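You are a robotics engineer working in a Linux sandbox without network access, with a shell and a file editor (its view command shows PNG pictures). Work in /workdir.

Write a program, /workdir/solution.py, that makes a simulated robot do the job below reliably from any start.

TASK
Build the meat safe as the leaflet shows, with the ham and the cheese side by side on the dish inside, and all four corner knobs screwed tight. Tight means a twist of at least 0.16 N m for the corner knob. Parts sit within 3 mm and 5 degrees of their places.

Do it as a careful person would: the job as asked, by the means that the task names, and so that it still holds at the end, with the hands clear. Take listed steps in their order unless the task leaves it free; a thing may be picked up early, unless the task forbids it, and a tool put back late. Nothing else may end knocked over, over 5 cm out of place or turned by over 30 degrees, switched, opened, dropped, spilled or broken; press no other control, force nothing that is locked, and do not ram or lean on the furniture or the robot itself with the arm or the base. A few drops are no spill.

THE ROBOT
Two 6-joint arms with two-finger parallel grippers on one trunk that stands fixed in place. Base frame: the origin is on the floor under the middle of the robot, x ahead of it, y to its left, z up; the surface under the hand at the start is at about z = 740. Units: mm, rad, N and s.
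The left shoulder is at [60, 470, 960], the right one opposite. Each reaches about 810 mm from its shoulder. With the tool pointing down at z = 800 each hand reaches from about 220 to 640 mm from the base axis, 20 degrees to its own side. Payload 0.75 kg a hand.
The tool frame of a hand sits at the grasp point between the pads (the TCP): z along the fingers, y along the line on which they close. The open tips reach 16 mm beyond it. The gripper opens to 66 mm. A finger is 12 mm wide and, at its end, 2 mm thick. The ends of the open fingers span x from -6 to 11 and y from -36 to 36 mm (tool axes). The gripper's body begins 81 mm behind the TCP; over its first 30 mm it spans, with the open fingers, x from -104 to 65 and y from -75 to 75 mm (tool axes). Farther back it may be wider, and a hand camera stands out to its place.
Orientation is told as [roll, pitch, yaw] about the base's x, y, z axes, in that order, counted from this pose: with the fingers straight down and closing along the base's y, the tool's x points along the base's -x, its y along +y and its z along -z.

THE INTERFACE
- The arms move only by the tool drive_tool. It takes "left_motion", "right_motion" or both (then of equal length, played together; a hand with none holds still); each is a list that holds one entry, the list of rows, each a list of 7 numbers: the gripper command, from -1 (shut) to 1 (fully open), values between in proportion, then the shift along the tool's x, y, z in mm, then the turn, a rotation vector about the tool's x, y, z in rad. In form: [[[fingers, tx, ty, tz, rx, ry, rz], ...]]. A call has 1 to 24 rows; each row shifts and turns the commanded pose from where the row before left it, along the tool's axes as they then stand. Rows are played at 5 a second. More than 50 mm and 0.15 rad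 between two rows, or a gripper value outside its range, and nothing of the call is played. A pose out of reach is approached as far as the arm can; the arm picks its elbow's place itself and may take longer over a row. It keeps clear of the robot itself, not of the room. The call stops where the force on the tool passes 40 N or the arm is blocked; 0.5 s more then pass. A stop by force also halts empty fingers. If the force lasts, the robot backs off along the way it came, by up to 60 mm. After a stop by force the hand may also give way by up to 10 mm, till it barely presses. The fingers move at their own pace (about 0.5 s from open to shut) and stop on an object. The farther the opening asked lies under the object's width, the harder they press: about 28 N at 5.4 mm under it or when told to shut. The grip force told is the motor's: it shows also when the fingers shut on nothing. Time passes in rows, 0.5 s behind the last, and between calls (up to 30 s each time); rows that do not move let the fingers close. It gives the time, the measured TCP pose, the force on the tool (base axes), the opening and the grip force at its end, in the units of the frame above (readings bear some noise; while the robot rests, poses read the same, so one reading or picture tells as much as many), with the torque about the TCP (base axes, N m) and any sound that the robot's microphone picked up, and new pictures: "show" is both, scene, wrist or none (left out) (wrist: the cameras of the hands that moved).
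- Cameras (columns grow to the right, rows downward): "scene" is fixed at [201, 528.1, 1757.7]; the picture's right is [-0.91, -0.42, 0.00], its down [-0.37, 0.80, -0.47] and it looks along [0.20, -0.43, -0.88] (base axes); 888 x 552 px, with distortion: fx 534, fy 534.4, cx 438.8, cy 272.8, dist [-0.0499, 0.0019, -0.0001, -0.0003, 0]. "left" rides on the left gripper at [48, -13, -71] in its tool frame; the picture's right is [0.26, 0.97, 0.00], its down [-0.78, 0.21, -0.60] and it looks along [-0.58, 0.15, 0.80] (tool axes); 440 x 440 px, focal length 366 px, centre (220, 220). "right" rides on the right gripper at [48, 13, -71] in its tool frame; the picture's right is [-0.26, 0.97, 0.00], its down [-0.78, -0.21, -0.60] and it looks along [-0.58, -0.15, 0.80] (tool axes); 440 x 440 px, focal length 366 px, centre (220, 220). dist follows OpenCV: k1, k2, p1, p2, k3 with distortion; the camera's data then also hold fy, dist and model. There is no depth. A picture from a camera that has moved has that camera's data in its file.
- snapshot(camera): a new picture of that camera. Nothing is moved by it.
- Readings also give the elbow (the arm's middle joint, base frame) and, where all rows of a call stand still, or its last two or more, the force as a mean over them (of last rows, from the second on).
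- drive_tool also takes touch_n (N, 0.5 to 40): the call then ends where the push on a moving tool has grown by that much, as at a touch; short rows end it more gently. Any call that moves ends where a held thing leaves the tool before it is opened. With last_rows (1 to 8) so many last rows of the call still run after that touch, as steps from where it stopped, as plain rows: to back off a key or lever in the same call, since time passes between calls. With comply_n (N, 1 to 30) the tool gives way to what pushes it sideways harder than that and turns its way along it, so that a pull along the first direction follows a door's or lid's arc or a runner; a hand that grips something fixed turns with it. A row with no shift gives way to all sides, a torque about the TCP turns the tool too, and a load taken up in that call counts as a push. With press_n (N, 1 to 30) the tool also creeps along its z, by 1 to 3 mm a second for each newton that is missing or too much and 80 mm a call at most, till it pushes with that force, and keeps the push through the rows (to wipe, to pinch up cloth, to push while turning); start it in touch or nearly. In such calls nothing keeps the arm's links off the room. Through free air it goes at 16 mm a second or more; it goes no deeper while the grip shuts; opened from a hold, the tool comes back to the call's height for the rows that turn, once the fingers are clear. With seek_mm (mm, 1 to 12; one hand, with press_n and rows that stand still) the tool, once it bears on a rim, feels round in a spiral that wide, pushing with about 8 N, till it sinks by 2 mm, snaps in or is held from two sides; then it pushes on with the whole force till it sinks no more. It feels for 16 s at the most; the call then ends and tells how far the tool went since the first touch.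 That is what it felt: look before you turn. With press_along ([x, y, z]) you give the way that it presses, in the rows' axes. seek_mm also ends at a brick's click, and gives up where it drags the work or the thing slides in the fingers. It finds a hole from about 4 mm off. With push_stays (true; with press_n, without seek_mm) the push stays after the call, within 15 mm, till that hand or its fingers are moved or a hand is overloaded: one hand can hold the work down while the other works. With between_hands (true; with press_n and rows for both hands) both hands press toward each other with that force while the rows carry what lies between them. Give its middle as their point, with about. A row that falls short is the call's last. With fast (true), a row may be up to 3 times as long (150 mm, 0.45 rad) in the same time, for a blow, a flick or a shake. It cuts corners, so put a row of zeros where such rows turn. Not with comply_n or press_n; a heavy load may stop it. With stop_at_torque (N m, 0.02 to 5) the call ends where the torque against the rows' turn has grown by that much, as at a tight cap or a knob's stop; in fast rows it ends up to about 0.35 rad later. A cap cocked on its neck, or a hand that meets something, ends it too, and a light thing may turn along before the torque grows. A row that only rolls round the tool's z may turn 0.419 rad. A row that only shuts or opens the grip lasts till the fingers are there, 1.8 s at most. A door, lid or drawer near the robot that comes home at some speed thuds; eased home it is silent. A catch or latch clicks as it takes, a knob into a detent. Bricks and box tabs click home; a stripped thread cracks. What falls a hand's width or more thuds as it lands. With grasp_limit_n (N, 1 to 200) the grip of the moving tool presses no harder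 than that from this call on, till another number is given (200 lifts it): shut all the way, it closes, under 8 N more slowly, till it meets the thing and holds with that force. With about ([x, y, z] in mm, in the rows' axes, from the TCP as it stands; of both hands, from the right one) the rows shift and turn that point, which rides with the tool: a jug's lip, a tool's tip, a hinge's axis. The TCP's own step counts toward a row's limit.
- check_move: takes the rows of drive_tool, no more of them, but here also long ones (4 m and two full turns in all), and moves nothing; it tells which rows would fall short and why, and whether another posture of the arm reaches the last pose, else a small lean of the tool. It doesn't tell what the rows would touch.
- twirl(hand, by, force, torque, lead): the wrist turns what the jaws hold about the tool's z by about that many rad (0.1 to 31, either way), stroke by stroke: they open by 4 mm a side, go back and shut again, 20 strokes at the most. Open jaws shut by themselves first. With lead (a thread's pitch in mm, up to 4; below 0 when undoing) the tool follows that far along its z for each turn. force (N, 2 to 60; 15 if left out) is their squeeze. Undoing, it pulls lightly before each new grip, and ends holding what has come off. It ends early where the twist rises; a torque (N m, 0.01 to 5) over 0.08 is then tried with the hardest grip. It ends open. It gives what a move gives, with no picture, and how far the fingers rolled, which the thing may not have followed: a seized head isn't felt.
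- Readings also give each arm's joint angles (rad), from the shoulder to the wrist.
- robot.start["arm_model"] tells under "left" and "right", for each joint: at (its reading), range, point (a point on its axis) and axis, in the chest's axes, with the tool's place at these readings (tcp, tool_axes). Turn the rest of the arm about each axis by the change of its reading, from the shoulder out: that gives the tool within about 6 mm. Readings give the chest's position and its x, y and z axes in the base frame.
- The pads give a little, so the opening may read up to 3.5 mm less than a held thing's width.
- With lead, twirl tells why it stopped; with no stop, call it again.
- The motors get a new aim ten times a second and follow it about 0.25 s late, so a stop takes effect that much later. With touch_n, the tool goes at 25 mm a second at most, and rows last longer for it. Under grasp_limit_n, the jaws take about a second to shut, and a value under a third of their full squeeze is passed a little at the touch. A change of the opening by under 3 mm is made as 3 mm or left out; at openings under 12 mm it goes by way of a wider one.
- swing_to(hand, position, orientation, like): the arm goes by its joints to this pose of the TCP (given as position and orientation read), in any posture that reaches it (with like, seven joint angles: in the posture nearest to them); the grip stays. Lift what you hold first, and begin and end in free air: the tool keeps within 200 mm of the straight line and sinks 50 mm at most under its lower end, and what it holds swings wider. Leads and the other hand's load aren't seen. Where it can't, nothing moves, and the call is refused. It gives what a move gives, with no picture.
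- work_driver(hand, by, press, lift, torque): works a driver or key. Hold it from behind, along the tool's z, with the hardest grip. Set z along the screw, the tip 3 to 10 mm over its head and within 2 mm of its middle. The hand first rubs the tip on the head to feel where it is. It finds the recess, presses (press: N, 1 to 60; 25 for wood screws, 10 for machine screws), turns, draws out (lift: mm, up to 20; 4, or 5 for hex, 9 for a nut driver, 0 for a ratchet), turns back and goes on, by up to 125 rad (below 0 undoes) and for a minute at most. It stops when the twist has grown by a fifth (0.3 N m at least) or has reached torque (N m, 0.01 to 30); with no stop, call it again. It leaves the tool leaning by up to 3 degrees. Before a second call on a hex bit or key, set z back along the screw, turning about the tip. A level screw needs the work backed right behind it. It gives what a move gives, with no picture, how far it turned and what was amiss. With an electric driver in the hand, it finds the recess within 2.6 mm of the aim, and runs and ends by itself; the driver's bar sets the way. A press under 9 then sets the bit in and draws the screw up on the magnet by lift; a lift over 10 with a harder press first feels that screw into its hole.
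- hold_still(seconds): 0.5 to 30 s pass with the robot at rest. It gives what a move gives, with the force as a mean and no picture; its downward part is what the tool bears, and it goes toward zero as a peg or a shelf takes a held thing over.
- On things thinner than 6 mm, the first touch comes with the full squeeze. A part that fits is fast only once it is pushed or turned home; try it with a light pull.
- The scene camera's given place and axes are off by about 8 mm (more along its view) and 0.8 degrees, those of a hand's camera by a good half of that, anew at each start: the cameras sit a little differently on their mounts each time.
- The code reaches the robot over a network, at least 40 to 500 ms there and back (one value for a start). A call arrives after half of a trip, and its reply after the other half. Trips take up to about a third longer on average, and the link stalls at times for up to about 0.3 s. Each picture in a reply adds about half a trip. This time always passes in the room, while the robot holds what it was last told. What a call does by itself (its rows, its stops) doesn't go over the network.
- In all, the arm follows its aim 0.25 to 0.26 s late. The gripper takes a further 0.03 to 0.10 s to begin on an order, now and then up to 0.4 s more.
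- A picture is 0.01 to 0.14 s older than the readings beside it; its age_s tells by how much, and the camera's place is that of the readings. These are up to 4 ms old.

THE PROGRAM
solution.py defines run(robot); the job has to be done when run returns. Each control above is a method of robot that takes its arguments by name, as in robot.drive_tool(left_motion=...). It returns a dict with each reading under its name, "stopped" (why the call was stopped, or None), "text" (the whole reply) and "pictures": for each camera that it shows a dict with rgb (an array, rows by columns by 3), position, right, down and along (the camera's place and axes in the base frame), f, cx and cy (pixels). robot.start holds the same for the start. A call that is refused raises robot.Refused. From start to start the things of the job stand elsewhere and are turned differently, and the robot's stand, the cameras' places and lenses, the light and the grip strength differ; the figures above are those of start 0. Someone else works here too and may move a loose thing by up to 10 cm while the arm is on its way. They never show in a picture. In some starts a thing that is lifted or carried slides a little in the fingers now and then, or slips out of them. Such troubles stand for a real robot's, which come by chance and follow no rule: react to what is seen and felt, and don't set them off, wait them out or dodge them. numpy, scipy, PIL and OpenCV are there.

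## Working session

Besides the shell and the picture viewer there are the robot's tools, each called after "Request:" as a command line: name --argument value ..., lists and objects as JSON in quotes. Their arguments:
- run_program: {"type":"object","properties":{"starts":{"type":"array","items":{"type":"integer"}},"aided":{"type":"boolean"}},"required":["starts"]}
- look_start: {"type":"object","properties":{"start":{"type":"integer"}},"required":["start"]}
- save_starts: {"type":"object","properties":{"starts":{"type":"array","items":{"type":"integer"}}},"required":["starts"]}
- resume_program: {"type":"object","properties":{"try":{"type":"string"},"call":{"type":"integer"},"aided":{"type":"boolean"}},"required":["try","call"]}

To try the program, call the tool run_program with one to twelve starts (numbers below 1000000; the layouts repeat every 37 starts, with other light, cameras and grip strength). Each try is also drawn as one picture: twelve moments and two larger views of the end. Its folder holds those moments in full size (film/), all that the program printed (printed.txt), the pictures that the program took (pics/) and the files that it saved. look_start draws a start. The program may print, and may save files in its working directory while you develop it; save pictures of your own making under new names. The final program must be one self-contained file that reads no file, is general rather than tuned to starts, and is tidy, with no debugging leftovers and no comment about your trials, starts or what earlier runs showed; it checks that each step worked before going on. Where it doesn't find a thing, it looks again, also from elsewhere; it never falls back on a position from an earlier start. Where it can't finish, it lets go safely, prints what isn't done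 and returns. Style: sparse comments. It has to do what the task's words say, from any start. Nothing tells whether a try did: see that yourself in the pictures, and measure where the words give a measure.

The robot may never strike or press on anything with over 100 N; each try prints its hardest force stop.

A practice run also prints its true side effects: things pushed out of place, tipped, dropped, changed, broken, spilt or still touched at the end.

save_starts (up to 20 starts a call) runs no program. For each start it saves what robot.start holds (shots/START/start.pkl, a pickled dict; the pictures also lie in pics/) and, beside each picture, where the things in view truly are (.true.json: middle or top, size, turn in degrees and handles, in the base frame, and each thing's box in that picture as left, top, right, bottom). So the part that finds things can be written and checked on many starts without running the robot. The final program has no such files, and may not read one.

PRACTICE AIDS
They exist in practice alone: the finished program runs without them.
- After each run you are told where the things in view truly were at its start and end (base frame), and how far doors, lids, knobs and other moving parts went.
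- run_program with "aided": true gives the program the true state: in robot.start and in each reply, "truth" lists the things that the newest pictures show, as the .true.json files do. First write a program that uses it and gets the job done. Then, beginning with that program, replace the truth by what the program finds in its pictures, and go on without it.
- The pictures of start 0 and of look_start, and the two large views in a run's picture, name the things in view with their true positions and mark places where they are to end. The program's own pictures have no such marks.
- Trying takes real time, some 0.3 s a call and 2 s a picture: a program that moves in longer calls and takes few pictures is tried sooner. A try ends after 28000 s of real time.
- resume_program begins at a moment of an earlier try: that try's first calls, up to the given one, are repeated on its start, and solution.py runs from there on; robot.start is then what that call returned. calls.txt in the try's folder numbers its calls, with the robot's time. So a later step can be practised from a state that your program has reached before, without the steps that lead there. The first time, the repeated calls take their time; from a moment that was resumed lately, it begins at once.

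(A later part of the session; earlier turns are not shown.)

```bash
cd /workdir; cat src/30_vision.py src/40_parts.py
```

```text
# ---------------------------------------------------------------- seeing

BRIGHT = np.array([0.45, 0.45, 0.1])
TILTS = (0, 0.2, 0.35, 0.5, 0.6, 0.7, 0.8, 0.9, -0.2, -0.35, -0.5, -0.6, -0.7)
UP = np.array([0.0, 0.0, 1.0])
FINGER_OUTLINE = np.array([(x, y, z) for z, half, thick in ((17, 7, 4), (-30, 18, 22), (-62, 26, 34))
                           for x in (-half, half) for y in (-1, thick)], float)
Grasp = collections.namedtuple("Grasp", "cost pose entry")


class Shape:
    """Sample points on a part's edges, with boxes for the room it takes (solid) and for what it hides (opaque).

    An edge point has a place, a direction, the normals of its two faces, a flag for when both faces show (1 the
    first is the brighter, 0 either may be, -1 no edge is seen) and a tint: the colour that the part has more of
    than its surroundings. Pure parts are seen by that colour alone.
    """

    def __init__(self, tint, solid, opaque=None, pure=False, top=None):
        self.tint, self.pure = np.array(tint, float), pure
        self.top = self.tint if top is None else top
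        self.solid, self.opaque = solid, solid if opaque is None else opaque
        self.edges = np.zeros((0, 16))
        self.hulls = []
        self.round, self.wobble = False, 1.0
        self.foot = (solid[:, 2, 4] - solid[:, 2, 3]).max()

    def hold(self, width, opening, spots, force=200, rise=30, tilts=TILTS, leans=(0,), skews=(0,), core=slice(None)):
        """Lists the grasps at the spots (place, heading, cost). A tool that leans or is askew squares the part as it shuts."""
        self.width, self.opening, self.force, self.rise, self.grasps = width, opening, force, rise, []
        for (place, yaw, cost), tilt, lean, skew in itertools.product(spots, tilts, leans, skews):
            G = hand(place, yaw, tilt)
            pivot = pose((*apply(G, (0, 0, 8))[:2], place[2] - 12))
            entry = pivot @ flat(0, 0, 0, skew) @ twist(np.r_[0, 0, 0, lean * np.cross(UP, G[:3, 1])]) @ inv(pivot) @ G
            if lean:
                entry = raised(entry, max(0, 3 - gap(moved(entry, fingers(opening)), boxes(((-300, -300, -99), (300, 300, 0))))))
            if gap(moved(entry, GRIPPER), self.solid) > 4 and gap(moved(entry, fingers(opening)), self.solid[core]) > 0.5:
                self.grasps.append(Grasp(cost + 2 * tilt ** 2 + 0.3 * (tilt < 0) + 5 * abs(lean) + 4 * abs(skew), G, entry))
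        self.grasps.sort(key=lambda g: g.cost)

    def line(self, a, b, first, second, crease, step=4.0, trim=1.0):
        a, b = np.array(a, float), np.array(b, float)
        length = norm(b - a)
        count = max(1, round((length - 2 * trim) / step))
        t = trim + (np.arange(count) + 0.5) / count * (length - 2 * trim)
        d = (b - a) / length
        tint = self.top if first[2] > 0.9 else self.tint
        rows = np.hstack([a + t[:, None] * d, np.tile(np.r_[d, first, second, crease, tint], (count, 1))])
        self.edges = np.vstack([self.edges, rows])

    def rim(self, outline, z, facing=1, crease=1, step=4.0, trim=1.0):
        """outline runs anticlockwise round solid material, clockwise round a hole."""
        for a, b in zip(outline, np.roll(outline, -1, 0)):
            out = np.array([b[1] - a[1], a[0] - b[0], 0]) / norm(b - a)
            self.line((*a, z), (*b, z), facing * UP, out, crease, step, trim)

    def uprights(self, outline, low, high, crease=0, step=6.0):
        for before, a, after in zip(np.roll(outline, 1, 0), outline, np.roll(outline, -1, 0)):
            faces = [np.array([d[1], -d[0], 0]) / norm(d) for d in (a - before, after - a)]
            self.line((*a, low), (*a, high), *faces, crease, step)

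    def hull(self, points, tint, count=48):
        """A rounded part of the shape, whose outline depends on where it is seen from."""
        self.hulls.append((points, np.broadcast_to(tint, points.shape), count))

    def seen_from(self, eye):
        rows = [self.edges]
        for body, tints, count in self.hulls:
            rays = body - eye
            axes = np.linalg.svd(rays.mean(0)[None])[2]
            order = cv2.convexHull((rays @ axes[1:].T / (rays @ axes[:1].T)).astype(np.float32), returnPoints=False)[:, 0]
            ring = body[order]
            sides = np.roll(ring, -1, 0) - ring
            ends = np.cumsum(norm(sides, axis=1))
            marks = np.arange(0.5, count) / count * ends[-1]
            k = np.searchsorted(ends, marks)
            along = sides[k] / norm(sides[k], axis=1)[:, None]
            points = ring[k] + sides[k] + along * (marks - ends[k])[:, None]
            front = (eye - points) / norm(eye - points, axis=1)[:, None]
            out = np.cross(along, front)
            out *= (np.sign((out * (points - ring.mean(0))).sum(1)) / norm(out, axis=1))[:, None]
            rows.append(np.c_[points, along, front, out - 0.3 * front, -np.ones(count), tints[order[k]]])
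        return np.vstack(rows)


def turned(*profile):
    """Points on a round body with these radii and heights."""
    return np.vstack([np.c_[circle(radius, 32), np.full(32, z)] for radius, z in profile])


def rectangle(half_x, half_y, x=0.0, y=0.0):
    return np.array([(1, -1), (1, 1), (-1, 1), (-1, -1)]) * (half_x, half_y) + (x, y)


def circle(radius, count=16, x=0.0, y=0.0):
    a = np.arange(count) * 2 * np.pi / count
    return np.c_[np.cos(a), np.sin(a)] * radius / np.cos(np.pi / count) + (x, y)


class Thing:
    """A part at the pose T. It stands on another thing, or on the table; grip is its pose in the hand that holds it."""

    def __init__(self, name, shape, T, on=None):
        self.name, self.shape, self.T, self.on = name, shape, T, on
        self.grip = None


class View:
    """A hand camera's picture with the camera's calibrated pose."""

    def __init__(self, picture, arm):
        self.rgb, self.arm, self.q = picture["rgb"], arm, arm.q.copy()
        self.f, self.centre = picture["f"], np.array([picture["cx"], picture["cy"]]) - 0.5
        self.size = np.array(self.rgb.shape[1::-1])
        self.image = cv2.GaussianBlur(self.rgb.astype(np.float32), (0, 0), 0.7)
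        self.T = arm.tool() @ arm.mount
        self.blockers = arm.rig.other(arm).body()
        self.carried = {a.held: (a, a.tool()) for a in arm.rig.arms if a.held}
        self.free = np.ones(self.rgb.shape[:2], np.uint8)
        for side in (-1, 1):
            finger = apply(arm.tool(), (FINGER_OUTLINE + (0, arm.width / 2, 0)) * (1, side, 1))
            cv2.fillConvexPoly(self.free, cv2.convexHull(self.project(finger)[0].astype(np.int32)), 0)

    def undo(self, thing):
        """The motion that takes a held thing back to where it was when the picture was taken."""
        arm, then = self.carried.get(thing, (None, None))
        return then @ inv(arm.tool()) if arm and arm.held is thing else np.eye(4)

    def project(self, points, T=None):
        local = apply(inv(self.T if T is None else T), points)
        return local[..., :2] / np.maximum(local[..., 2:], 1) * self.f + self.centre, local

    def shows(self, uv):
        inside = np.all((uv > 3) & (uv < self.size - 4), axis=-1)
        at = np.clip(uv + 0.5, 0, self.size - 1).astype(int)
        return inside & (self.free[at[..., 1], at[..., 0]] > 0)

    def on_plane(self, uv, z):
        rays = np.c_[(np.atleast_2d(uv) - self.centre) / self.f, np.ones(len(np.atleast_2d(uv)))] @ self.T[:3, :3].T
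        return self.T[:3, 3] + rays * (z - self.T[2, 3]) / np.minimum(rays[:, 2:], -1e-3)


def opaque(things):
    return np.concatenate([boxes()] + [moved(t.T, t.shape.opaque) for t in things])


def solid(things):
    return np.concatenate([boxes()] + [moved(t.T, t.shape.solid) for t in things])


def outline(view, thing, T, camera, cover):
    """The edge points of thing at T that face the camera: places on it, pixels, normals and expected colour steps."""
    eye = apply(inv(T), camera[:3, 3])
    E = thing.shape.seen_from(eye)
    sight = eye - E[:, :3]
    sight /= norm(sight, axis=1)[:, None]
    a, b = (sight * E[:, 6:9]).sum(1), (sight * E[:, 9:12]).sum(1)
    crease = (a > 0) & (b > 0)
    keep = (np.maximum(a, b) > 0.04) & ~(crease & (E[:, 12] < 0))
    keep[keep] = ~hidden(apply(T, E[keep, :3]), camera[:3, 3], cover)
    E, a, crease = E[keep], a[keep], crease[keep]
    uv = view.project(apply(T, E[:, :3]), camera)[0]
    along = view.project(apply(T, E[:, :3] + 0.1 * E[:, 3:6]), camera)[0] - uv
    normal = along[:, ::-1] * (1, -1) / (norm(along, axis=1)[:, None] + 1e-12)
    face, edge = np.where(a[:, None] > 0, E[:, 6:9], E[:, 9:12]), np.where(a[:, None] > 0, E[:, 9:12], E[:, 6:9])
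    into = (edge * face).sum(1)[:, None] * face - edge
    inward = view.project(apply(T, E[:, :3] + 0.1 * into), camera)[0] - uv
    normal *= np.where((inward * normal).sum(1) < 0, -1, 1)[:, None]
    want = np.where(crease[:, None], E[:, 12:13] * BRIGHT, np.where(a[:, None] > 0, E[:, 13:], thing.shape.tint))
    return E[:, :3], uv, normal, want


def find_edges(view, uv, normal, want, pure, reach):
    """Looks along each normal for the likeliest edge; gives its offset in pixels and its contrast."""
    t = np.arange(-reach - 1.5, reach + 1.6, 0.5)
    profile = 0
    for k in (-1.2, 0, 1.2):
        grid = ((uv + k * normal[:, ::-1] * (1, -1))[:, None] + t[:, None] * normal[:, None]).astype(np.float32)
        profile = profile + cv2.remap(view.image, grid, None, cv2.INTER_LINEAR, borderMode=cv2.BORDER_REPLICATE) / 3
    step = profile[:, 4:] - profile[:, :-4]
    level = (profile[:, 4:] + profile[:, :-4]) / 2 + 20
    t = t[2:-2]
    agree = (step / level * want[:, None]).sum(2)
    size = norm(step, axis=2)
    contrast = size / level.mean(2) / 1.73
    if pure:
        size = contrast = np.where(want.min(1, keepdims=True) < -1, agree, contrast)
    peak = np.zeros(size.shape, bool)
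    peak[:, 1:-1] = (size[:, 1:-1] >= size[:, :-2]) & (size[:, 1:-1] > size[:, 2:])
    contrast = np.clip(contrast, 0, 0.3) * peak * np.where(agree < -0.01, 0.15, 1)
    j = np.clip((contrast * np.exp(-(t / reach) ** 2)).argmax(1), 1, len(t) - 2)
    i = np.arange(len(uv))
    a, b, c = size[i, j - 1], size[i, j], size[i, j + 1]
    return t[j] + 0.5 * np.clip(0.5 * (a - c) / np.minimum(a - 2 * b + c, -1e-9), -1, 1), contrast[i, j]


class Freedom:
    """Lets things move together: sigma is how far, along and about the axes of frame."""

    def __init__(self, things, sigma, frame=None):
        self.things = list(things)
        self.frame = (self.things[0].T if frame is None else frame).copy()
        self.sigma = np.maximum(np.array(sigma, float), [1e-3] * 3 + [1e-6] * 3)
        self.x = np.zeros(6)
        self.spread = self.sigma

    def motion(self):
        return self.frame @ twist(self.x) @ inv(self.frame)


def resting(things, shift, turn, frame=None, height=0.3):
    return Freedom(things, (shift, shift, height, 0, 0, turn), frame)


STEADY = (0.3, 0.3, 0.3, 1e-3, 1e-3, 1e-3)
FAIR = (0.5, 0.5, 0.5, 2e-3, 2e-3, 2e-3)
LOOSE = (1.0, 1.0, 1.0, 4e-3, 4e-3, 4e-3)
FINE = (4, 3, 2.5, 2)
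WIDE = (10, 7, 5, 3.5, 2.5, 2)


def fit(views, freedoms, world, reaches=FINE, camera=STEADY, riders=()):
    """Moves the freed things till their edges lie on those in the views; gives each one's share of edges found."""
    things = list(dict.fromkeys(t for f in freedoms for t in f.things))
    world = list(dict.fromkeys(list(world) + things))
    first = {t: t.T.copy() for t in things}
    eyes = [Freedom([], camera, v.T) for v in views]
    blocks = list(freedoms) + eyes
    prior = np.concatenate([b.sigma for b in blocks]) ** -2

    def place():
        for t in things:
            t.T = first[t]
            for f in reversed(freedoms):
                if t in f.things:
                    t.T = f.motion() @ t.T

    for reach in reaches:
        matches, shown = [], dict.fromkeys(things, 0)
        for view, eye in zip(views, eyes):
            cover = np.concatenate([view.blockers] + [moved(view.undo(t) @ t.T, t.shape.opaque) for t in world])
            for t in (t for t in things if t not in riders):
                points, uv, normal, want = outline(view, t, view.undo(t) @ t.T, eye.frame @ twist(eye.x), cover)
                ok = view.shows(uv + reach * normal) & view.shows(uv - reach * normal)
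                if not ok.any():
                    continue
                points, uv, normal = points[ok], uv[ok], normal[ok]
                offset, contrast = find_edges(view, uv, normal, want[ok], t.shape.pure, reach)
                shown[t] += len(points)
                ok = contrast > 0.035
                matches.append((view, eye, inv(view.undo(t)) @ eye.frame, t, points[ok], normal[ok], (uv + offset[:, None] * normal)[ok],
                                np.minimum(contrast[ok] / 0.15, 1)))
        for _ in range(4):
            x = np.concatenate([b.x for b in blocks])
            H, g, found = np.diag(prior), prior * x, dict.fromkeys(things, 0)
            for view, eye, lens, t, points, normal, target, trust in matches:
                C = lens @ twist(eye.x)
                X = apply(t.T, points)
                uv, local = view.project(X, C)
                r = ((uv - target) * normal).sum(1)
                slope = np.c_[normal, -(normal * local[:, :2]).sum(1) / local[:, 2]] * view.f / local[:, 2:] @ C[:3, :3].T
                J = np.zeros((len(r), len(x)))
                for k, b in enumerate(blocks):
                    if b is eye or t in b.things:
                        F = lens if b is eye else b.frame
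                        part = np.c_[slope @ F[:3, :3], np.cross(X - apply(F, b.x[:3]), slope) @ F[:3, :3]]
                        J[:, 6 * k:6 * k + 6] = -part if b is eye else part
                w = trust / (1 + (r / (0.25 * reach)) ** 2) / (0.35 * reach) ** 2
                H += J.T @ (J * w[:, None])
                g += J.T @ (w * r)
                found[t] += (np.abs(r) < 1.1).sum()
            x = x - np.linalg.solve(H, g)
            for k, b in enumerate(blocks):
                b.x = x[6 * k:6 * k + 6]
            place()
    covariance = inv(H)
    for k, b in enumerate(blocks):
        b.covariance = covariance[6 * k:6 * k + 6, 6 * k:6 * k + 6]
        b.spread = np.sqrt(np.diag(b.covariance))
    for t in things:
        t.found, t.shown = found[t], shown[t]
    return [found[t] / max(shown[t], 12) for t in things]


def scan(views, things, frame, half, yaws, step, keep=3):
    """Tries the things, as one body, on a grid in frame's x-y plane; gives the motions that suit the views best."""
    xs, ys = (np.arange(-int(h / step), int(h / step) + 1) * step for h in np.broadcast_to(half, 2))
    grid = np.array([(x, y, 0) for x in xs for y in ys], float) @ frame[:3, :3].T
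    scores = np.zeros((len(yaws), len(grid)))
    turns = [frame @ pose(R=rot_z(a)) @ inv(frame) for a in yaws]
    for view in views:
        blur = np.clip(0.55 * step * view.f / norm(frame[:3, 3] - view.T[:3, 3]), 1.0, 7.0)
        soft = cv2.GaussianBlur(np.log(view.image + 20), (0, 0), blur) * blur * 2.5 / 8
        slopes = np.stack([cv2.Sobel(soft, -1, 1, 0), cv2.Sobel(soft, -1, 0, 1)], 2).reshape(*soft.shape[:2], 6)
        usable = cv2.erode(view.free, np.ones((3, 3)), iterations=int(blur), borderValue=0)
        slopes *= usable[..., None]
        shifts = (grid @ view.T[:3, :3]).astype(np.float32)
        for thing, (k, turn) in itertools.product(things, enumerate(turns)):
            T = turn @ thing.T
            points, _, normal, want = outline(view, thing, T, view.T, moved(turn, opaque(things)))
            pick = np.nonzero(want.any(1))[0]
            pick = pick[::max(1, len(pick) * len(things) // 110)]
            if not len(pick):
                continue
            local = view.project(apply(T, points[pick]))[1].astype(np.float32)[None] + shifts[:, None]
            uv = local[..., :2] / np.maximum(local[..., 2:], 1) * np.float32(view.f) + view.centre.astype(np.float32)
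            weights = (normal[pick, :, None] * want[pick, None, :]).reshape(-1, 6).astype(np.float32)
            value = 0
            for channels in (slice(0, 3), slice(3, 6)):
                seen = cv2.remap(np.ascontiguousarray(slopes[..., channels]), uv, None, cv2.INTER_LINEAR)
                value = value + np.einsum("gpc,pc->gp", seen, weights[:, channels])
            scores[k] += np.clip(value / 0.3, -0.7, 1).sum(1)
    best = []
    for _ in range(keep):
        k, j = np.unravel_index(scores.argmax(), scores.shape)
        best.append(pose(grid[j]) @ turns[k])
        near = np.abs(np.arange(len(yaws)) - k) <= 2
        scores[np.ix_(near, norm(grid - grid[j], axis=1) < 3.1 * step)] = -np.inf
    return best


# ---------------------------------------------------------------- the parts

WOOD = (0.0, 1.5, -1.5)
GREEN = (-1.6, 1.6, 0.0)
RED = (1.5, -1.5, 0.0)
YELLOW = (0.5, 0.7, -1.2)
STEEL = (-0.6, 0.0, 1.0)
WHITE = (0.1, 0.3, 0.6)
BASE_TOP = 28.6
RECESS = 3.0
POST_HEIGHT = 124.0
TENON = 14.0
STUD = 24.0
BOARD = 12.0
THREAD = 5.9
PITCH = 1.0
TIGHT = 0.16
KNOB_GRIP = 15.5
RACK_TOP = 22.0
CORNERS = np.array([(97.0, 72.0), (-97.0, 72.0), (-97.0, -72.0), (97.0, -72.0)])
QUARTERS = np.arange(4) * np.pi / 2
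LEANS = (0, 0.15, -0.15, 0.28, -0.28, 0.38, -0.38)
ALL_ROUND = np.arange(16) * np.pi / 8
POST_ROW = (-90, -30, 30, 90)
PANEL_ROW = (-72, -24, 24, 72)
STUD_BODY = turned((2.9, POST_HEIGHT), (2.9, POST_HEIGHT + STUD - 1), (2.0, POST_HEIGHT + STUD))


def slab(half_x, half_y, low, high, x=0.0, y=0.0):
    return (x - half_x, y - half_y, low), (x + half_x, y + half_y, high)


def walls(half_x, half_y, width, low, high):
    return [slab(half_x, width / 2, low, high, y=side * (half_y - width / 2)) for side in (-1, 1)] + \
           [slab(width / 2, half_y, low, high, x=side * (half_x - width / 2)) for side in (-1, 1)]


def along_walls(half_x, half_y, z, corner):
    """Places to take a tray or frame by a side; the middle of a long side is best."""
    offsets = lambda half: np.linspace(corner - half, half - corner, 5)
    return [((d, side * half_y, z), yaw, (d / 35) ** 2) for yaw in QUARTERS[::2] for side in (-1, 1) for d in offsets(half_x)] + \
           [((side * half_x, d, z), yaw, 1 + (d / 35) ** 2) for yaw in QUARTERS[1::2] for side in (-1, 1) for d in offsets(half_y)]


def all_round(z):
    """Places to take a round thing: across its middle, or with the fingertips if it lies far off."""
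    return [(rot_z(yaw) @ (-short, 0, z + short / 2), yaw, short / 4) for yaw in np.arange(32) * np.pi / 16 for short in (0, 7)]


def level(outline, z):
    return np.c_[outline, np.full(len(outline), z)]


def base_shape():
    """Origin: middle of the top face, x along its length."""
    s = Shape(WOOD, boxes(slab(115, 90, -BASE_TOP, -RECESS), *walls(115, 90, 38, -BASE_TOP, 0)), top=BRIGHT)
    s.rim(rectangle(115, 90), 0, step=6, trim=8)
    for x, y in CORNERS:
        s.rim(rectangle(8.25, 8.25, x, y)[::-1], 0, step=3, trim=1.5)
    return s


def frame_shape():
    """Origin: middle of the top face."""
    s = Shape(WOOD, boxes(*walls(115, 90, 37.3, -BOARD, 0)), top=BRIGHT)
    s.rim(rectangle(115, 90), 0, step=6, trim=8)
    s.rim(rectangle(77.7, 52.7)[::-1], 0, step=6, trim=3)
    for x, y in CORNERS:
        s.rim(circle(3.8, 8, x, y)[::-1], 0, trim=0)
    s.tips = level(CORNERS, -BOARD)
    s.hold(37.3, 56, along_walls(96.3, 71.3, 7, 40))
    return s


def post_shape():
    """Origin: middle of the shoulder above the tenon; the grooves face +x and +y."""
    tenon = slab(7.5, 7.5, -TENON, 0)
    core = [((*low, 0), (*high, POST_HEIGHT)) for low, high in
            (((-13, -13), (6, 6)), ((-13, -13), (13, -4)), ((-13, -13), (-4, 13)), ((4, 4), (13, 13)))]
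    s = Shape(WOOD, boxes(tenon, slab(13, 13, 0, POST_HEIGHT), slab(3, 3, POST_HEIGHT, POST_HEIGHT + STUD)),
              boxes(tenon, *core, slab(2.2, 2.2, POST_HEIGHT + 1, POST_HEIGHT + STUD - 1)), top=BRIGHT)
    section = np.array([(13, -13), (13, -4), (6, -4), (6, 4), (13, 4), (13, 13),
                        (4, 13), (4, 6), (-4, 6), (-4, 13), (-13, 13), (-13, -13)], float)
    s.rim(section, POST_HEIGHT, crease=0, step=2.5)
    s.rim(section, 0, facing=-1, crease=-1, step=2.5)
    s.uprights(section, 1, POST_HEIGHT - 1)
    s.rim(rectangle(7.5, 7.5), -TENON, facing=-1, crease=-1, step=2.5, trim=2)
    s.uprights(rectangle(7.5, 7.5), 2 - TENON, 0, step=2.5)
    s.hull(STUD_BODY, STEEL, 20)
    s.tips = level(rectangle(8.5, 8.5), -TENON)
    s.hold(26, 44, [((0, 0, z), yaw, (106 - z) / 100) for z in (106, 90) for yaw in QUARTERS], rise=TENON + 25)
    return s


def panel_shape(half, border=15.0):
    """Origin: middle of the lower edge, x along it."""
    bars = [slab(half, 3, z, z + border) for z in (0, POST_HEIGHT - border)] + \
           [slab(border / 2, 3, 0, POST_HEIGHT, x=side * (half - border / 2)) for side in (-1, 1)]
    s = Shape(GREEN, boxes(slab(half, 3, 0, POST_HEIGHT)), boxes(*bars), pure=True)
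    s.rim(rectangle(half, 3), POST_HEIGHT, crease=0, step=5)
    s.rim(rectangle(half, 3), 0, facing=-1, crease=-1, step=5)
    s.uprights(rectangle(half, 3), 1, POST_HEIGHT - 1, crease=-1)
    s.tips = level(rectangle(half, 4), 0)
    s.hold(6, 26, [((x, 0, POST_HEIGHT - 6), yaw, (x / 45) ** 2) for x in np.arange(-4, 5) * 13.0 if abs(x) < half - 24
                   for yaw in QUARTERS[::2]], rise=40)
    return s


def lid_shape():
    """Origin: middle of the underside of its flange."""
    s = Shape(GREEN, boxes(slab(83, 58, 0, 8), slab(77, 52, -6, 0), slab(11, 11, 8, 32)), pure=True)
    s.rim(rectangle(83, 58), 8, crease=-1, step=5, trim=5)
    s.rim(rectangle(83, 58), 0, facing=-1, crease=-1, step=5, trim=5)
    for x in (-39.8, 39.8):
        s.rim(rectangle(27.8, 43, x)[::-1], 8, crease=-1, step=6, trim=3)
    s.tips = level(rectangle(77, 52), -6)
    s.hold(22, 46, all_round(28.5), core=slice(0, 2))
    return s


def dish_shape():
    """Origin: middle of the foot."""
    s = Shape(WHITE, boxes(slab(72, 47, 0, 3), *walls(75, 50, 3, 0, 18)), boxes(slab(71, 46, 0, 17)))
    s.rim(rectangle(75, 49.7), 17, crease=-1, trim=13)
    s.rim(rectangle(74, 49), 0.5, facing=-1, crease=-1, trim=13)
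    s.tips = level(rectangle(70, 45), 0)
    s.hold(3, 18, along_walls(73.5, 48.5, 23, 26), leans=LEANS)
    return s


def round_shape(tint, pure, *profile):
    """Origin: middle of the foot."""
    radius, height = np.max(profile, axis=0)
    s = Shape(tint, boxes(slab(radius, radius, 0, height)), boxes(slab(0.6 * radius, 0.6 * radius, 1, height - 1)), pure)
    s.hull(turned(*profile), tint)
    s.tips = level(circle(0.7 * radius, 4), 0)
    s.round = True
    return s


def cheese_shape():
    s = round_shape(YELLOW, True, (24.8, 0), (26.5, 3), (26.5, 31), (23.4, 36))
    s.hold(53, 66, all_round(27), force=5, core=slice(0))
    s.wobble = 0.25
    return s


def knob_shape():
    s = round_shape(WHITE, False, (12, 0), (12.2, 17), (8, 21))
    s.hold(24.5, 42, [(rot_z(yaw) @ (-3, 0, KNOB_GRIP + 6), yaw, 0) for yaw in ALL_ROUND], tilts=TILTS[:8], core=slice(0))
    s.wobble = 0.05
    return s


def ham_shape():
    """Origin: middle of the foot, y along its length, the fat toward +x."""
    s = Shape(RED, boxes(slab(25, 37, 0, 35)), boxes(slab(15, 26, 2, 33)), pure=True)
    body = np.array([(a * (x - inset), b * (y - inset), z) for inset, z in ((2.5, 0), (0, 5), (0, 33), (2.5, 38))
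                     for a in (-1, 1) for b in (-1, 1) for x, y in ((24.5, 32), (20.5, 36))])
    s.hull(body, np.where(body[:, :1] > 0, np.where(np.abs(body[:, 1:2]) < 33, BRIGHT, 0), RED))
    s.line((15.5, -31, 38), (15.5, 31, 38), UP, (0.2, 0, -1), -1)
    s.tips = level(rectangle(22, 34), 0)
    s.hold(50, 66, [((0, y, z), yaw, abs(y) / 8 + (z - 29) / 4) for y, z in ((0, 29), (-10, 29), (10, 29), (-20, 33), (20, 33))
                    for yaw in QUARTERS[1::2]], force=5, leans=LEANS, skews=(0, 0.2, -0.2))
    s.wobble = 0.4
    return s


def rack_shape(half_x, half_y, height):
    """Origin: middle of the foot."""
    s = Shape(WOOD, boxes(slab(half_x, half_y, 0, height)), top=BRIGHT)
    s.rim(rectangle(half_x, half_y), height, trim=6)
    return s


def post_row_shape():
    """The post rack with the studs of its four posts, which stand out better than wood on wood."""
    s = rack_shape(115, 25, RACK_TOP)
    for x in POST_ROW:
        s.hull(STUD_BODY + (x, 0, RACK_TOP), STEEL, 16)
        s.opaque = np.concatenate([s.opaque, boxes(slab(13, 13, RACK_TOP, RACK_TOP + POST_HEIGHT - 1, x))])
    return s
```

```bash
cd /workdir; cat src/50_calib.py src/60_rig.py src/70_survey.py
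```

```text
# ---------------------------------------------------------------- self-calibration

ERROR_SIZE = np.array([0.015, 0.01, 0.01, 0.06, 0.015, 0.08, 4, 4, 4, 0.006, 0.006, 0.006, 5, 5, 1.5, 0.006, 0.006])


def sighting(view, base):
    """The base's pose as the camera sees it, and the weights that this measurement deserves."""
    seen = Thing("base", base.shape, base.T.copy())
    free = Freedom([seen], (20, 20, 20, 0.1, 0.1, 0.1))
    share = fit([view], [free], [], WIDE, camera=(0,) * 6)[0]
    if share < 0.72 or seen.found < 70:
        return None
    floor = np.diag(np.array([0.15, 0.15, 0.15, 7e-4, 7e-4, 5e-4]) ** 2)
    return view.arm, view.q, inv(view.T) @ seen.T, np.linalg.cholesky(inv(free.covariance + floor)).T


def solve_calibration(arms, base, sightings):
    """Finds the errors of both arms and the base's place that best explain all sightings."""
    def residuals(v):
        for k, arm in enumerate(arms):
            arm.calibrate(v[17 * k:17 * k + 17] * ERROR_SIZE)
        base.T = flat(v[-3], v[-2], TABLE + BASE_TOP, v[-1] / 100)
        out = [weights @ untwist(inv(base.T) @ arm.tool(q) @ arm.mount @ seen) for arm, q, seen, weights in sightings]
        out = np.array(out)
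        size = norm(out, axis=1, keepdims=True)
        return np.r_[(out / (1 + (size / 5) ** 2) ** 0.25).ravel(), v[:-3]]

    start = np.r_[np.concatenate([arm.errors / ERROR_SIZE for arm in arms]), base.T[:2, 3], 100 * yaw_of(base.T)]
    result = least_squares(residuals, start, max_nfev=25)
    return norm(residuals(result.x)[:6 * len(sightings)].reshape(-1, 6), axis=1)


def aimed(arm, target, distance, yaw, tilt, roll=0.0, row=-0.2):
    """A tool pose whose camera sees target from distance, row above or below the picture's middle."""
    T = hand((0, 0, 0), yaw, tilt, roll)
    C = T @ arm.mount
    return pose(target - C[:3, 3] - C[:3, :3] @ (0, row, 1) * distance / np.hypot(1, row), T[:3, :3])


def calibration_poses(arm, base, count, obstacles):
    """Views of the base from postures as unlike each other as the arm can take."""
    rng = np.random.default_rng(1)
    options = []
    for _ in range(2000):
        T = aimed(arm, base.T[:3, 3], rng.uniform(290, 400), rng.uniform(-2.6, 2.6), rng.uniform(-0.7, 0.55),
                  rng.uniform(-0.4, 0.4))
        q = arm.joints(T, 0.2)
        if q is not None and (T @ arm.mount)[2, 2] < -0.62 and gap(arm.body(q), obstacles) > 45:
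            options.append(q)
    if len(options) < count:
        raise Failed(f"the {arm.side} arm cannot look at the base")
    options = np.array(options)
    spread = options * (1.5, 0.7, 0.7, 1.2, 1.5, 0.7)
    chosen = [int(norm(spread - spread.mean(0), axis=1).argmin())]
    while len(chosen) < count:
        chosen.append(int(norm(spread[:, None] - spread[chosen], axis=2).min(1).argmax()))
    return sorted(options[chosen], key=lambda q: q[5])


# ---------------------------------------------------------------- moving about and looking

FURNITURE = boxes(((-400, -1500, 500), (1500, 1500, TABLE)), ((-400, -250, 500), (110, 250, 1800)))
ROOM = 22.0


class Rig:
    """Both arms among the things on the table."""

    def __init__(self, robot):
        self.robot = robot
        self.left, self.right = self.arms = [Arm(self, side) for side in ("left", "right")]
        self.world = []
        self.keep_out = boxes()
        self.rng = np.random.default_rng(0)

    def call(self, control, **arguments):
        try:
            reply = getattr(self.robot, control)(**arguments)
        except self.robot.Refused as refusal:
            raise Again(f"{control} was refused: {refusal}") from None
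        for arm in self.arms:
            if arm.side + "_position" in reply:
                arm.read(reply)
                if arm.held:
                    arm.held.T = arm.tool() @ arm.held.grip
        return reply

    def other(self, arm):
        return self.right if arm is self.left else self.left

    def look(self, arm):
        for _ in range(3):
            before = arm.tool()
            picture = self.call("snapshot", camera=arm.side)["pictures"][arm.side]
            if norm(untwist(inv(before) @ arm.tool()) * (1, 1, 1, 200, 200, 200)) < 0.5:
                break
        return View(picture, arm)

    def scenery(self, *skip):
        return np.concatenate([FURNITURE, self.keep_out, solid(t for t in self.world if t not in skip)])

    def obstacles(self, arm, *skip):
        return np.concatenate([self.scenery(arm.held, *skip), self.other(arm).body(), self.other(arm).reserved])

    def route(self, arm, goal, least=ROOM):
        """Joint angles, row by row, of a free way to the joint angles goal; None if none is found."""
        obstacles = self.obstacles(arm)
        load = moved(arm.held.grip, arm.held.shape.solid) if arm.held else None
        ends = [(arm.tool(q)[:3, 3], gap(arm.body(q, load=load), obstacles)) for q in (arm.q, goal)]

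        def leg(a, b, wanted):
            length = np.abs(b - a) @ (450, 500, 450, 170, 220, 90) + 1e-6
            way, t, room = [], 0.0, gap(arm.body(a, load=load), obstacles)
            while t < 1:
                t = min(1.0, t + min(np.clip(room, 14, 36 if arm.held else 55) / length, 0.13 / (np.abs(b - a).max() + 1e-6)))
                way.append(a + (b - a) * t)
                room = gap(arm.body(way[-1], load=load), obstacles)
                here = arm.tool(way[-1])[:3, 3]
                if room < min([wanted] + [start - 1 + 0.15 * max(0, norm(here - place) - 25) for place, start in ends]):
                    return None
            return way

        def above(q, height):
            found = arm.joints(raised(arm.tool(q), height))
            return q - (0, height / 500, 0, 0, 0, 0) if found is None else found

        def detours():
            yield []
            for height in (50, 100, 170):
                yield from ([above(arm.q, height)], [above(goal, height)], [above(arm.q, height), above(goal, height)])
            for _ in range(100):
                vias = [above(arm.q + (goal - arm.q) * t, self.rng.uniform(0, 200)) for t in np.sort(self.rng.random(2))]
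                yield [np.clip(q + self.rng.normal(size=6) * (0.2, 0.2, 0.15, 0.2, 0.2, 0.3), LOW, HIGH) for q in vias]

        for wanted in (ROOM, least):
            for vias in detours():
                way = [arm.q]
                for stop in vias + [goal]:
                    part = leg(way[-1], stop, wanted)
                    if part is None:
                        break
                    way += part
                else:
                    return way[1:]
            if wanted == least:
                return None

    def travel(self, arm, goal, rest=1):
        way = self.route(arm, goal, ROOM / 2)
        if way is None:
            raise Again(f"the {arm.side} arm finds no free way")
        arm.sync()
        arm.follow(way, rest)

    def park(self, arm):
        side = np.sign(arm.shoulder[1])
        goal = arm.joints(hand((290, 430 * side, 1090), -0.2 * side))
        if np.abs(goal - arm.q).max() > 0.1:
            self.travel(arm, goal, rest=0)

    def viewpoints(self, arms, points, distance, slope, taken):
        """Arms and joint angles from which the points show, seen at about this slope and unlike the views taken."""
        target, options = points.mean(0), []
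        seen = np.array([(v.T[:3, 3] - target) / norm(v.T[:3, 3] - target) for v in taken]).reshape(-1, 3)
        for arm, far, yaw, tilt, roll in itertools.product(arms, (1, 1.3, 1.7, 2.2, 2.8), np.arange(16) * np.pi / 8,
                                                           (-0.6, -0.3, 0, 0.25, 0.5, 0.75), (-0.45, 0, 0.45)):
            T = aimed(arm, target, distance * far, yaw, tilt, roll)
            q = arm.joints(T, 0.1)
            if q is not None:
                eye = apply(T, arm.mount[:3, 3])
                sight = (eye - target) / norm(eye - target)
                alike = np.clip(np.abs(seen @ sight).max(initial=0) - 0.6, 0, 1) / 0.4
                cost = 2 * (far - 1) + 2 * abs(np.arcsin(sight[2]) - slope) + 3 * alike ** 2 + 0.2 * np.abs(q - arm.q).sum()
                options.append((cost, arm, q, eye))
        options.sort(key=lambda o: o[0])
        covers = {arm: np.concatenate([opaque(self.world), self.other(arm).body()]) for arm in arms}
        obstacles = {arm: self.obstacles(arm) for arm in arms}
        ranked = []
        for cost, arm, q, eye in options:
            if len(ranked) >= 4 and cost > ranked[3][0]:
                break
            if gap(arm.body(q, OPEN), obstacles[arm]) > ROOM + 3:
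                ranked.append((cost + 6 * hidden(points, eye, covers[arm]).mean(), arm, q))
                ranked.sort(key=lambda o: o[0])
        return [(arm, q) for _, arm, q in ranked[:4]]

    def observe(self, arms, points, distance, slope=1.0, count=1, taken=()):
        """Takes count pictures of the points from different sides."""
        views = []
        for _ in range(count):
            for arm, q in self.viewpoints(arms, np.atleast_2d(points), distance, slope, list(taken) + views):
                way = self.route(arm, q)
                if way:
                    arm.sync()
                    arm.opening = OPEN
                    arm.follow(way, rest=1)
                    views.append(self.look(arm))
                    break
        return views


# ---------------------------------------------------------------- finding the parts

def surface(things):
    """A few points just above the things, to aim at."""
    B = solid(things)
    return B[:, :, 3] + np.outer(np.abs(B[:, 2, :3]) * B[:, :, 4] @ np.ones(3) + 2, UP)


def match(views, things, centre, half, yaws, step, world, riders=()):
    """Puts the things, as one body, where the views show them best; gives the share of their edges found there."""
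    body = list(things) + list(riders)
    start = [shifted(t.T, np.r_[centre[:2] - np.mean([t.T[:2, 3] for t in things], axis=0), 0]) for t in body]
    middle = pose(np.mean([T[:3, 3] for T in start[:len(things)]], axis=0))
    others = [t for t in world if t not in body]
    best = 0.0, [t.T for t in body]
    for t, T in zip(body, start):
        t.T = T
    for motion in scan(views, things, middle, half, yaws, step, 5):
        for t, T in zip(body, start):
            t.T = motion @ T
        share = np.mean(fit(views, [resting(body, 10, 0.2, motion @ middle)], others, WIDE, LOOSE, riders)[:len(things)])
        if share > best[0] and gap(solid(body), solid(t for t in others if t is not body[0].on)) > -12:
            best = share, [t.T for t in body]
    for t, T in zip(body, best[1]):
        t.T = T
    return best[0]


class Bench(Rig):
    """Knows where the parts are."""

    def __init__(self, robot):
        super().__init__(robot)
        post, knob = post_shape(), knob_shape()
        self.base = Thing("base", base_shape(), flat(400, 0, TABLE + BASE_TOP, np.pi / 2))
        self.dish, self.ham, self.cheese = (Thing(name, shape(), flat(0, 0, TABLE)) for name, shape in
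                                            (("dish", dish_shape), ("ham", ham_shape), ("cheese", cheese_shape)))
        self.post_rack = Thing("post rack", post_row_shape(), flat(0, 0, TABLE))
        self.posts = [Thing("post", post, flat(x, 0, TABLE + RACK_TOP), self.post_rack) for x in POST_ROW]
        self.panel_rack = Thing("panel rack", rack_shape(55, 94, 25), flat(0, 0, TABLE))
        self.panels = [Thing("panel", shape, flat(0, y, TABLE + 8), self.panel_rack)
                       for y, shape in zip(PANEL_ROW, [panel_shape(65), panel_shape(90)] * 2)]
        self.frame = Thing("top frame", frame_shape(), flat(0, 0, TABLE + BOARD))
        self.knobs = [Thing("knob", knob, flat(0, 0, TABLE)) for _ in range(4)]
        self.lid = Thing("lid", lid_shape(), flat(0, 0, TABLE + 6))

    def free_arms(self):
        return [arm for arm in self.arms if not arm.held]

    def group(self, support):
        return [support] + [t for t in self.world if t.on is support]

    def find_base(self):
        self.keep_out = boxes(((150, -900, TABLE), (900, 900, 915)), ((700, -900, TABLE), (900, 900, 1100)))
        for spot in ((400, 0), (400, 150), (400, -150), (500, 0), (300, 0)):
            arm = self.left if spot[1] >= 0 else self.right
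            for view in self.observe([arm], (*spot, TABLE + BASE_TOP), 430, 1.3):
                best = 0.75, None
                middle = pose((*spot, TABLE + BASE_TOP))
                for motion in scan([view], [Thing("base", self.base.shape, middle)], middle, 200, rad(np.arange(0, 180, 4)), 8, 6):
                    trial = Thing("base", self.base.shape, motion @ middle)
                    share = fit([view], [resting([trial], 10, 0.1)], [], WIDE, (15, 15, 15, 0.05, 0.05, 0.05))[0]
                    if share > best[0] and trial.found > 100:
                        best = share, trial.T
                if best[1] is not None:
                    self.base.T = flat(*best[1][:3, 3], np.pi / 2 + wrap(yaw_of(best[1]) - np.pi / 2, np.pi))
                    return
            self.park(arm)
        raise Failed("the base is not to be seen")

    def calibrate(self):
        """The readings are some degrees off: learns by how much from pictures of the base."""
        x, y = self.base.T[:2, 3]
        self.keep_out = boxes(((150, y + 110, TABLE), (900, 900, 915)), ((150, -900, TABLE), (900, 900, 800)),
                              ((x + 300, -900, TABLE), (900, 900, 1050)))
        sightings = []
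        for arm in self.arms:
            self.park(self.other(arm))
            for q in calibration_poses(arm, self.base, 10, self.obstacles(arm)):
                self.travel(arm, q, rest=2)
                view = self.look(arm)
                trial = Thing("base", self.base.shape, self.base.T)
                known = sum(s[0] is arm for s in sightings)
                for motion in scan([view], [trial], trial.T, 90 if known < 3 else 30, rad(np.arange(-12, 13, 3)), 5):
                    seen = sighting(view, Thing("base", trial.shape, motion @ trial.T))
                    if seen:
                        sightings.append(seen)
                        solve_calibration(self.arms, self.base, sightings)
                        break
            if sum(s[0] is arm for s in sightings) < 6:
                raise Failed(f"the {arm.side} camera does not make out the base")
        misses = solve_calibration(self.arms, self.base, sightings)
        solve_calibration(self.arms, self.base, [s for s, miss in zip(sightings, misses) if miss < max(5, 2.5 * np.median(misses))])
        self.world.append(self.base)
        self.misses = misses

    def find(self, things, spot, half, yaws, step, distance, views=None, riders=(), arms=None):
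        """Searches round spot till the things are made out in two pictures, one of which shows all of them."""
        views, start = [] if views is None else views, [t.T for t in [*things, *riders]]
        height, checks = surface(things)[:, 2].mean(), 0
        offsets = [(0, 0), (0, 0), (0, -1), (0, 1), (-1, 0), (1, 0), (0, 0)]
        while offsets:
            for thing, T in zip([*things, *riders], start):
                thing.T = T
            share = len(views) > 1 and match(views[-5:], things, np.array(spot), half, yaws, step, self.world, riders)
            note('   find', things[0].name, len(views), round(share, 2), show(things[0].T))
            if share > 0.6:
                points = np.vstack([apply(t.T, t.shape.seen_from(apply(inv(t.T), views[-1].T[:3, 3]))[:, :3]) for t in things])
                if checks == 2 or any(view.shows(view.project(points)[0]).mean() > 0.97 for view in views[-5:]):
                    self.world += [t for t in things if t not in self.world]
                    return views
                aim, checks = (points.min(0) + points.max(0)) / 2, checks + 1
            else:
                aim = np.r_[np.add(spot, np.multiply(offsets.pop(0), half) * 0.7), height]
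            arm = min(arms or self.free_arms(), key=lambda a: norm(a.shoulder - aim))
            if norm(self.other(arm).tool()[:2, 3] - aim[:2]) < 330 and not self.other(arm).held and not arms:
                self.park(self.other(arm))
            views += self.observe([arm], aim, distance * (1 + 0.2 * checks), 1.1, taken=views[-1:])
        for thing, T in zip([*things, *riders], start):
            thing.T = T
        raise Failed(f"the {things[0].name} is not to be seen")

    def survey(self):
        for arm in self.arms:
            arm.swing(arm.joints(hand((290, 430 * np.sign(arm.shoulder[1]), 1090))))
        for left in (2, 1, 0):
            try:
                self.find_base()
                self.calibrate()
                break
            except Failed:
                if not left:
                    raise
        near = lambda x, y: self.base.T[:2, 3] + (x, y)
        turns = lambda whole, step: rad(np.arange(0, whole, step))
        self.find([self.frame], near(0, -290), 120, turns(180, 4), 8, 400)
        views = None
        for knob in self.knobs:
            views = self.find([knob], near(10, -440), (230, 200), [0], 4, 380, views)
        self.find([self.lid], near(280, -410), 190, turns(180, 6), 8, 380)
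        views = self.find([self.cheese], near(210, -200), 200, [0], 6, 380)
        self.find([self.ham], near(200, -150), 200, turns(360, 20), 7, 350, views)
        self.find([self.dish], near(200, 50), 150, turns(180, 6), 8, 350)
        views = self.find([self.post_rack], near(80, 190), (150, 110), turns(180, 4), 5, 300)
        self.post_rack.shape = rack_shape(115, 25, RACK_TOP)
        for post, x in zip(self.posts, POST_ROW):
            post.T = self.post_rack.T @ flat(x, 0, RACK_TOP)
        self.world += self.posts
        self.find(self.panels + [self.panel_rack], near(40, 340), 170, turns(360, 6), 8, 330)
        views += self.observe([self.left], surface(self.posts), 230, 1.0, 2, views)
        for post in self.posts:
            self.orient(post, views)
        self.keep_out = moved(pose((*near(305, 0), TABLE), rot_y(-np.pi / 4)), boxes(((0, -215, -200), (400, 215, 0))))

    def orient(self, post, views):
        """Finds which way the post's grooves face."""
        start, tried = post.T, []
        for turn in QUARTERS:
            post.T = start @ flat(0, 0, 0, turn)
            tried.append((fit(views, [resting([post], 2, 0.03)], self.world, FINE, LOOSE)[0], post.T))
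        post.T = max(tried, key=lambda t: t[0])[1]
        note('orient', np.round([t[0] for t in tried], 2))
```

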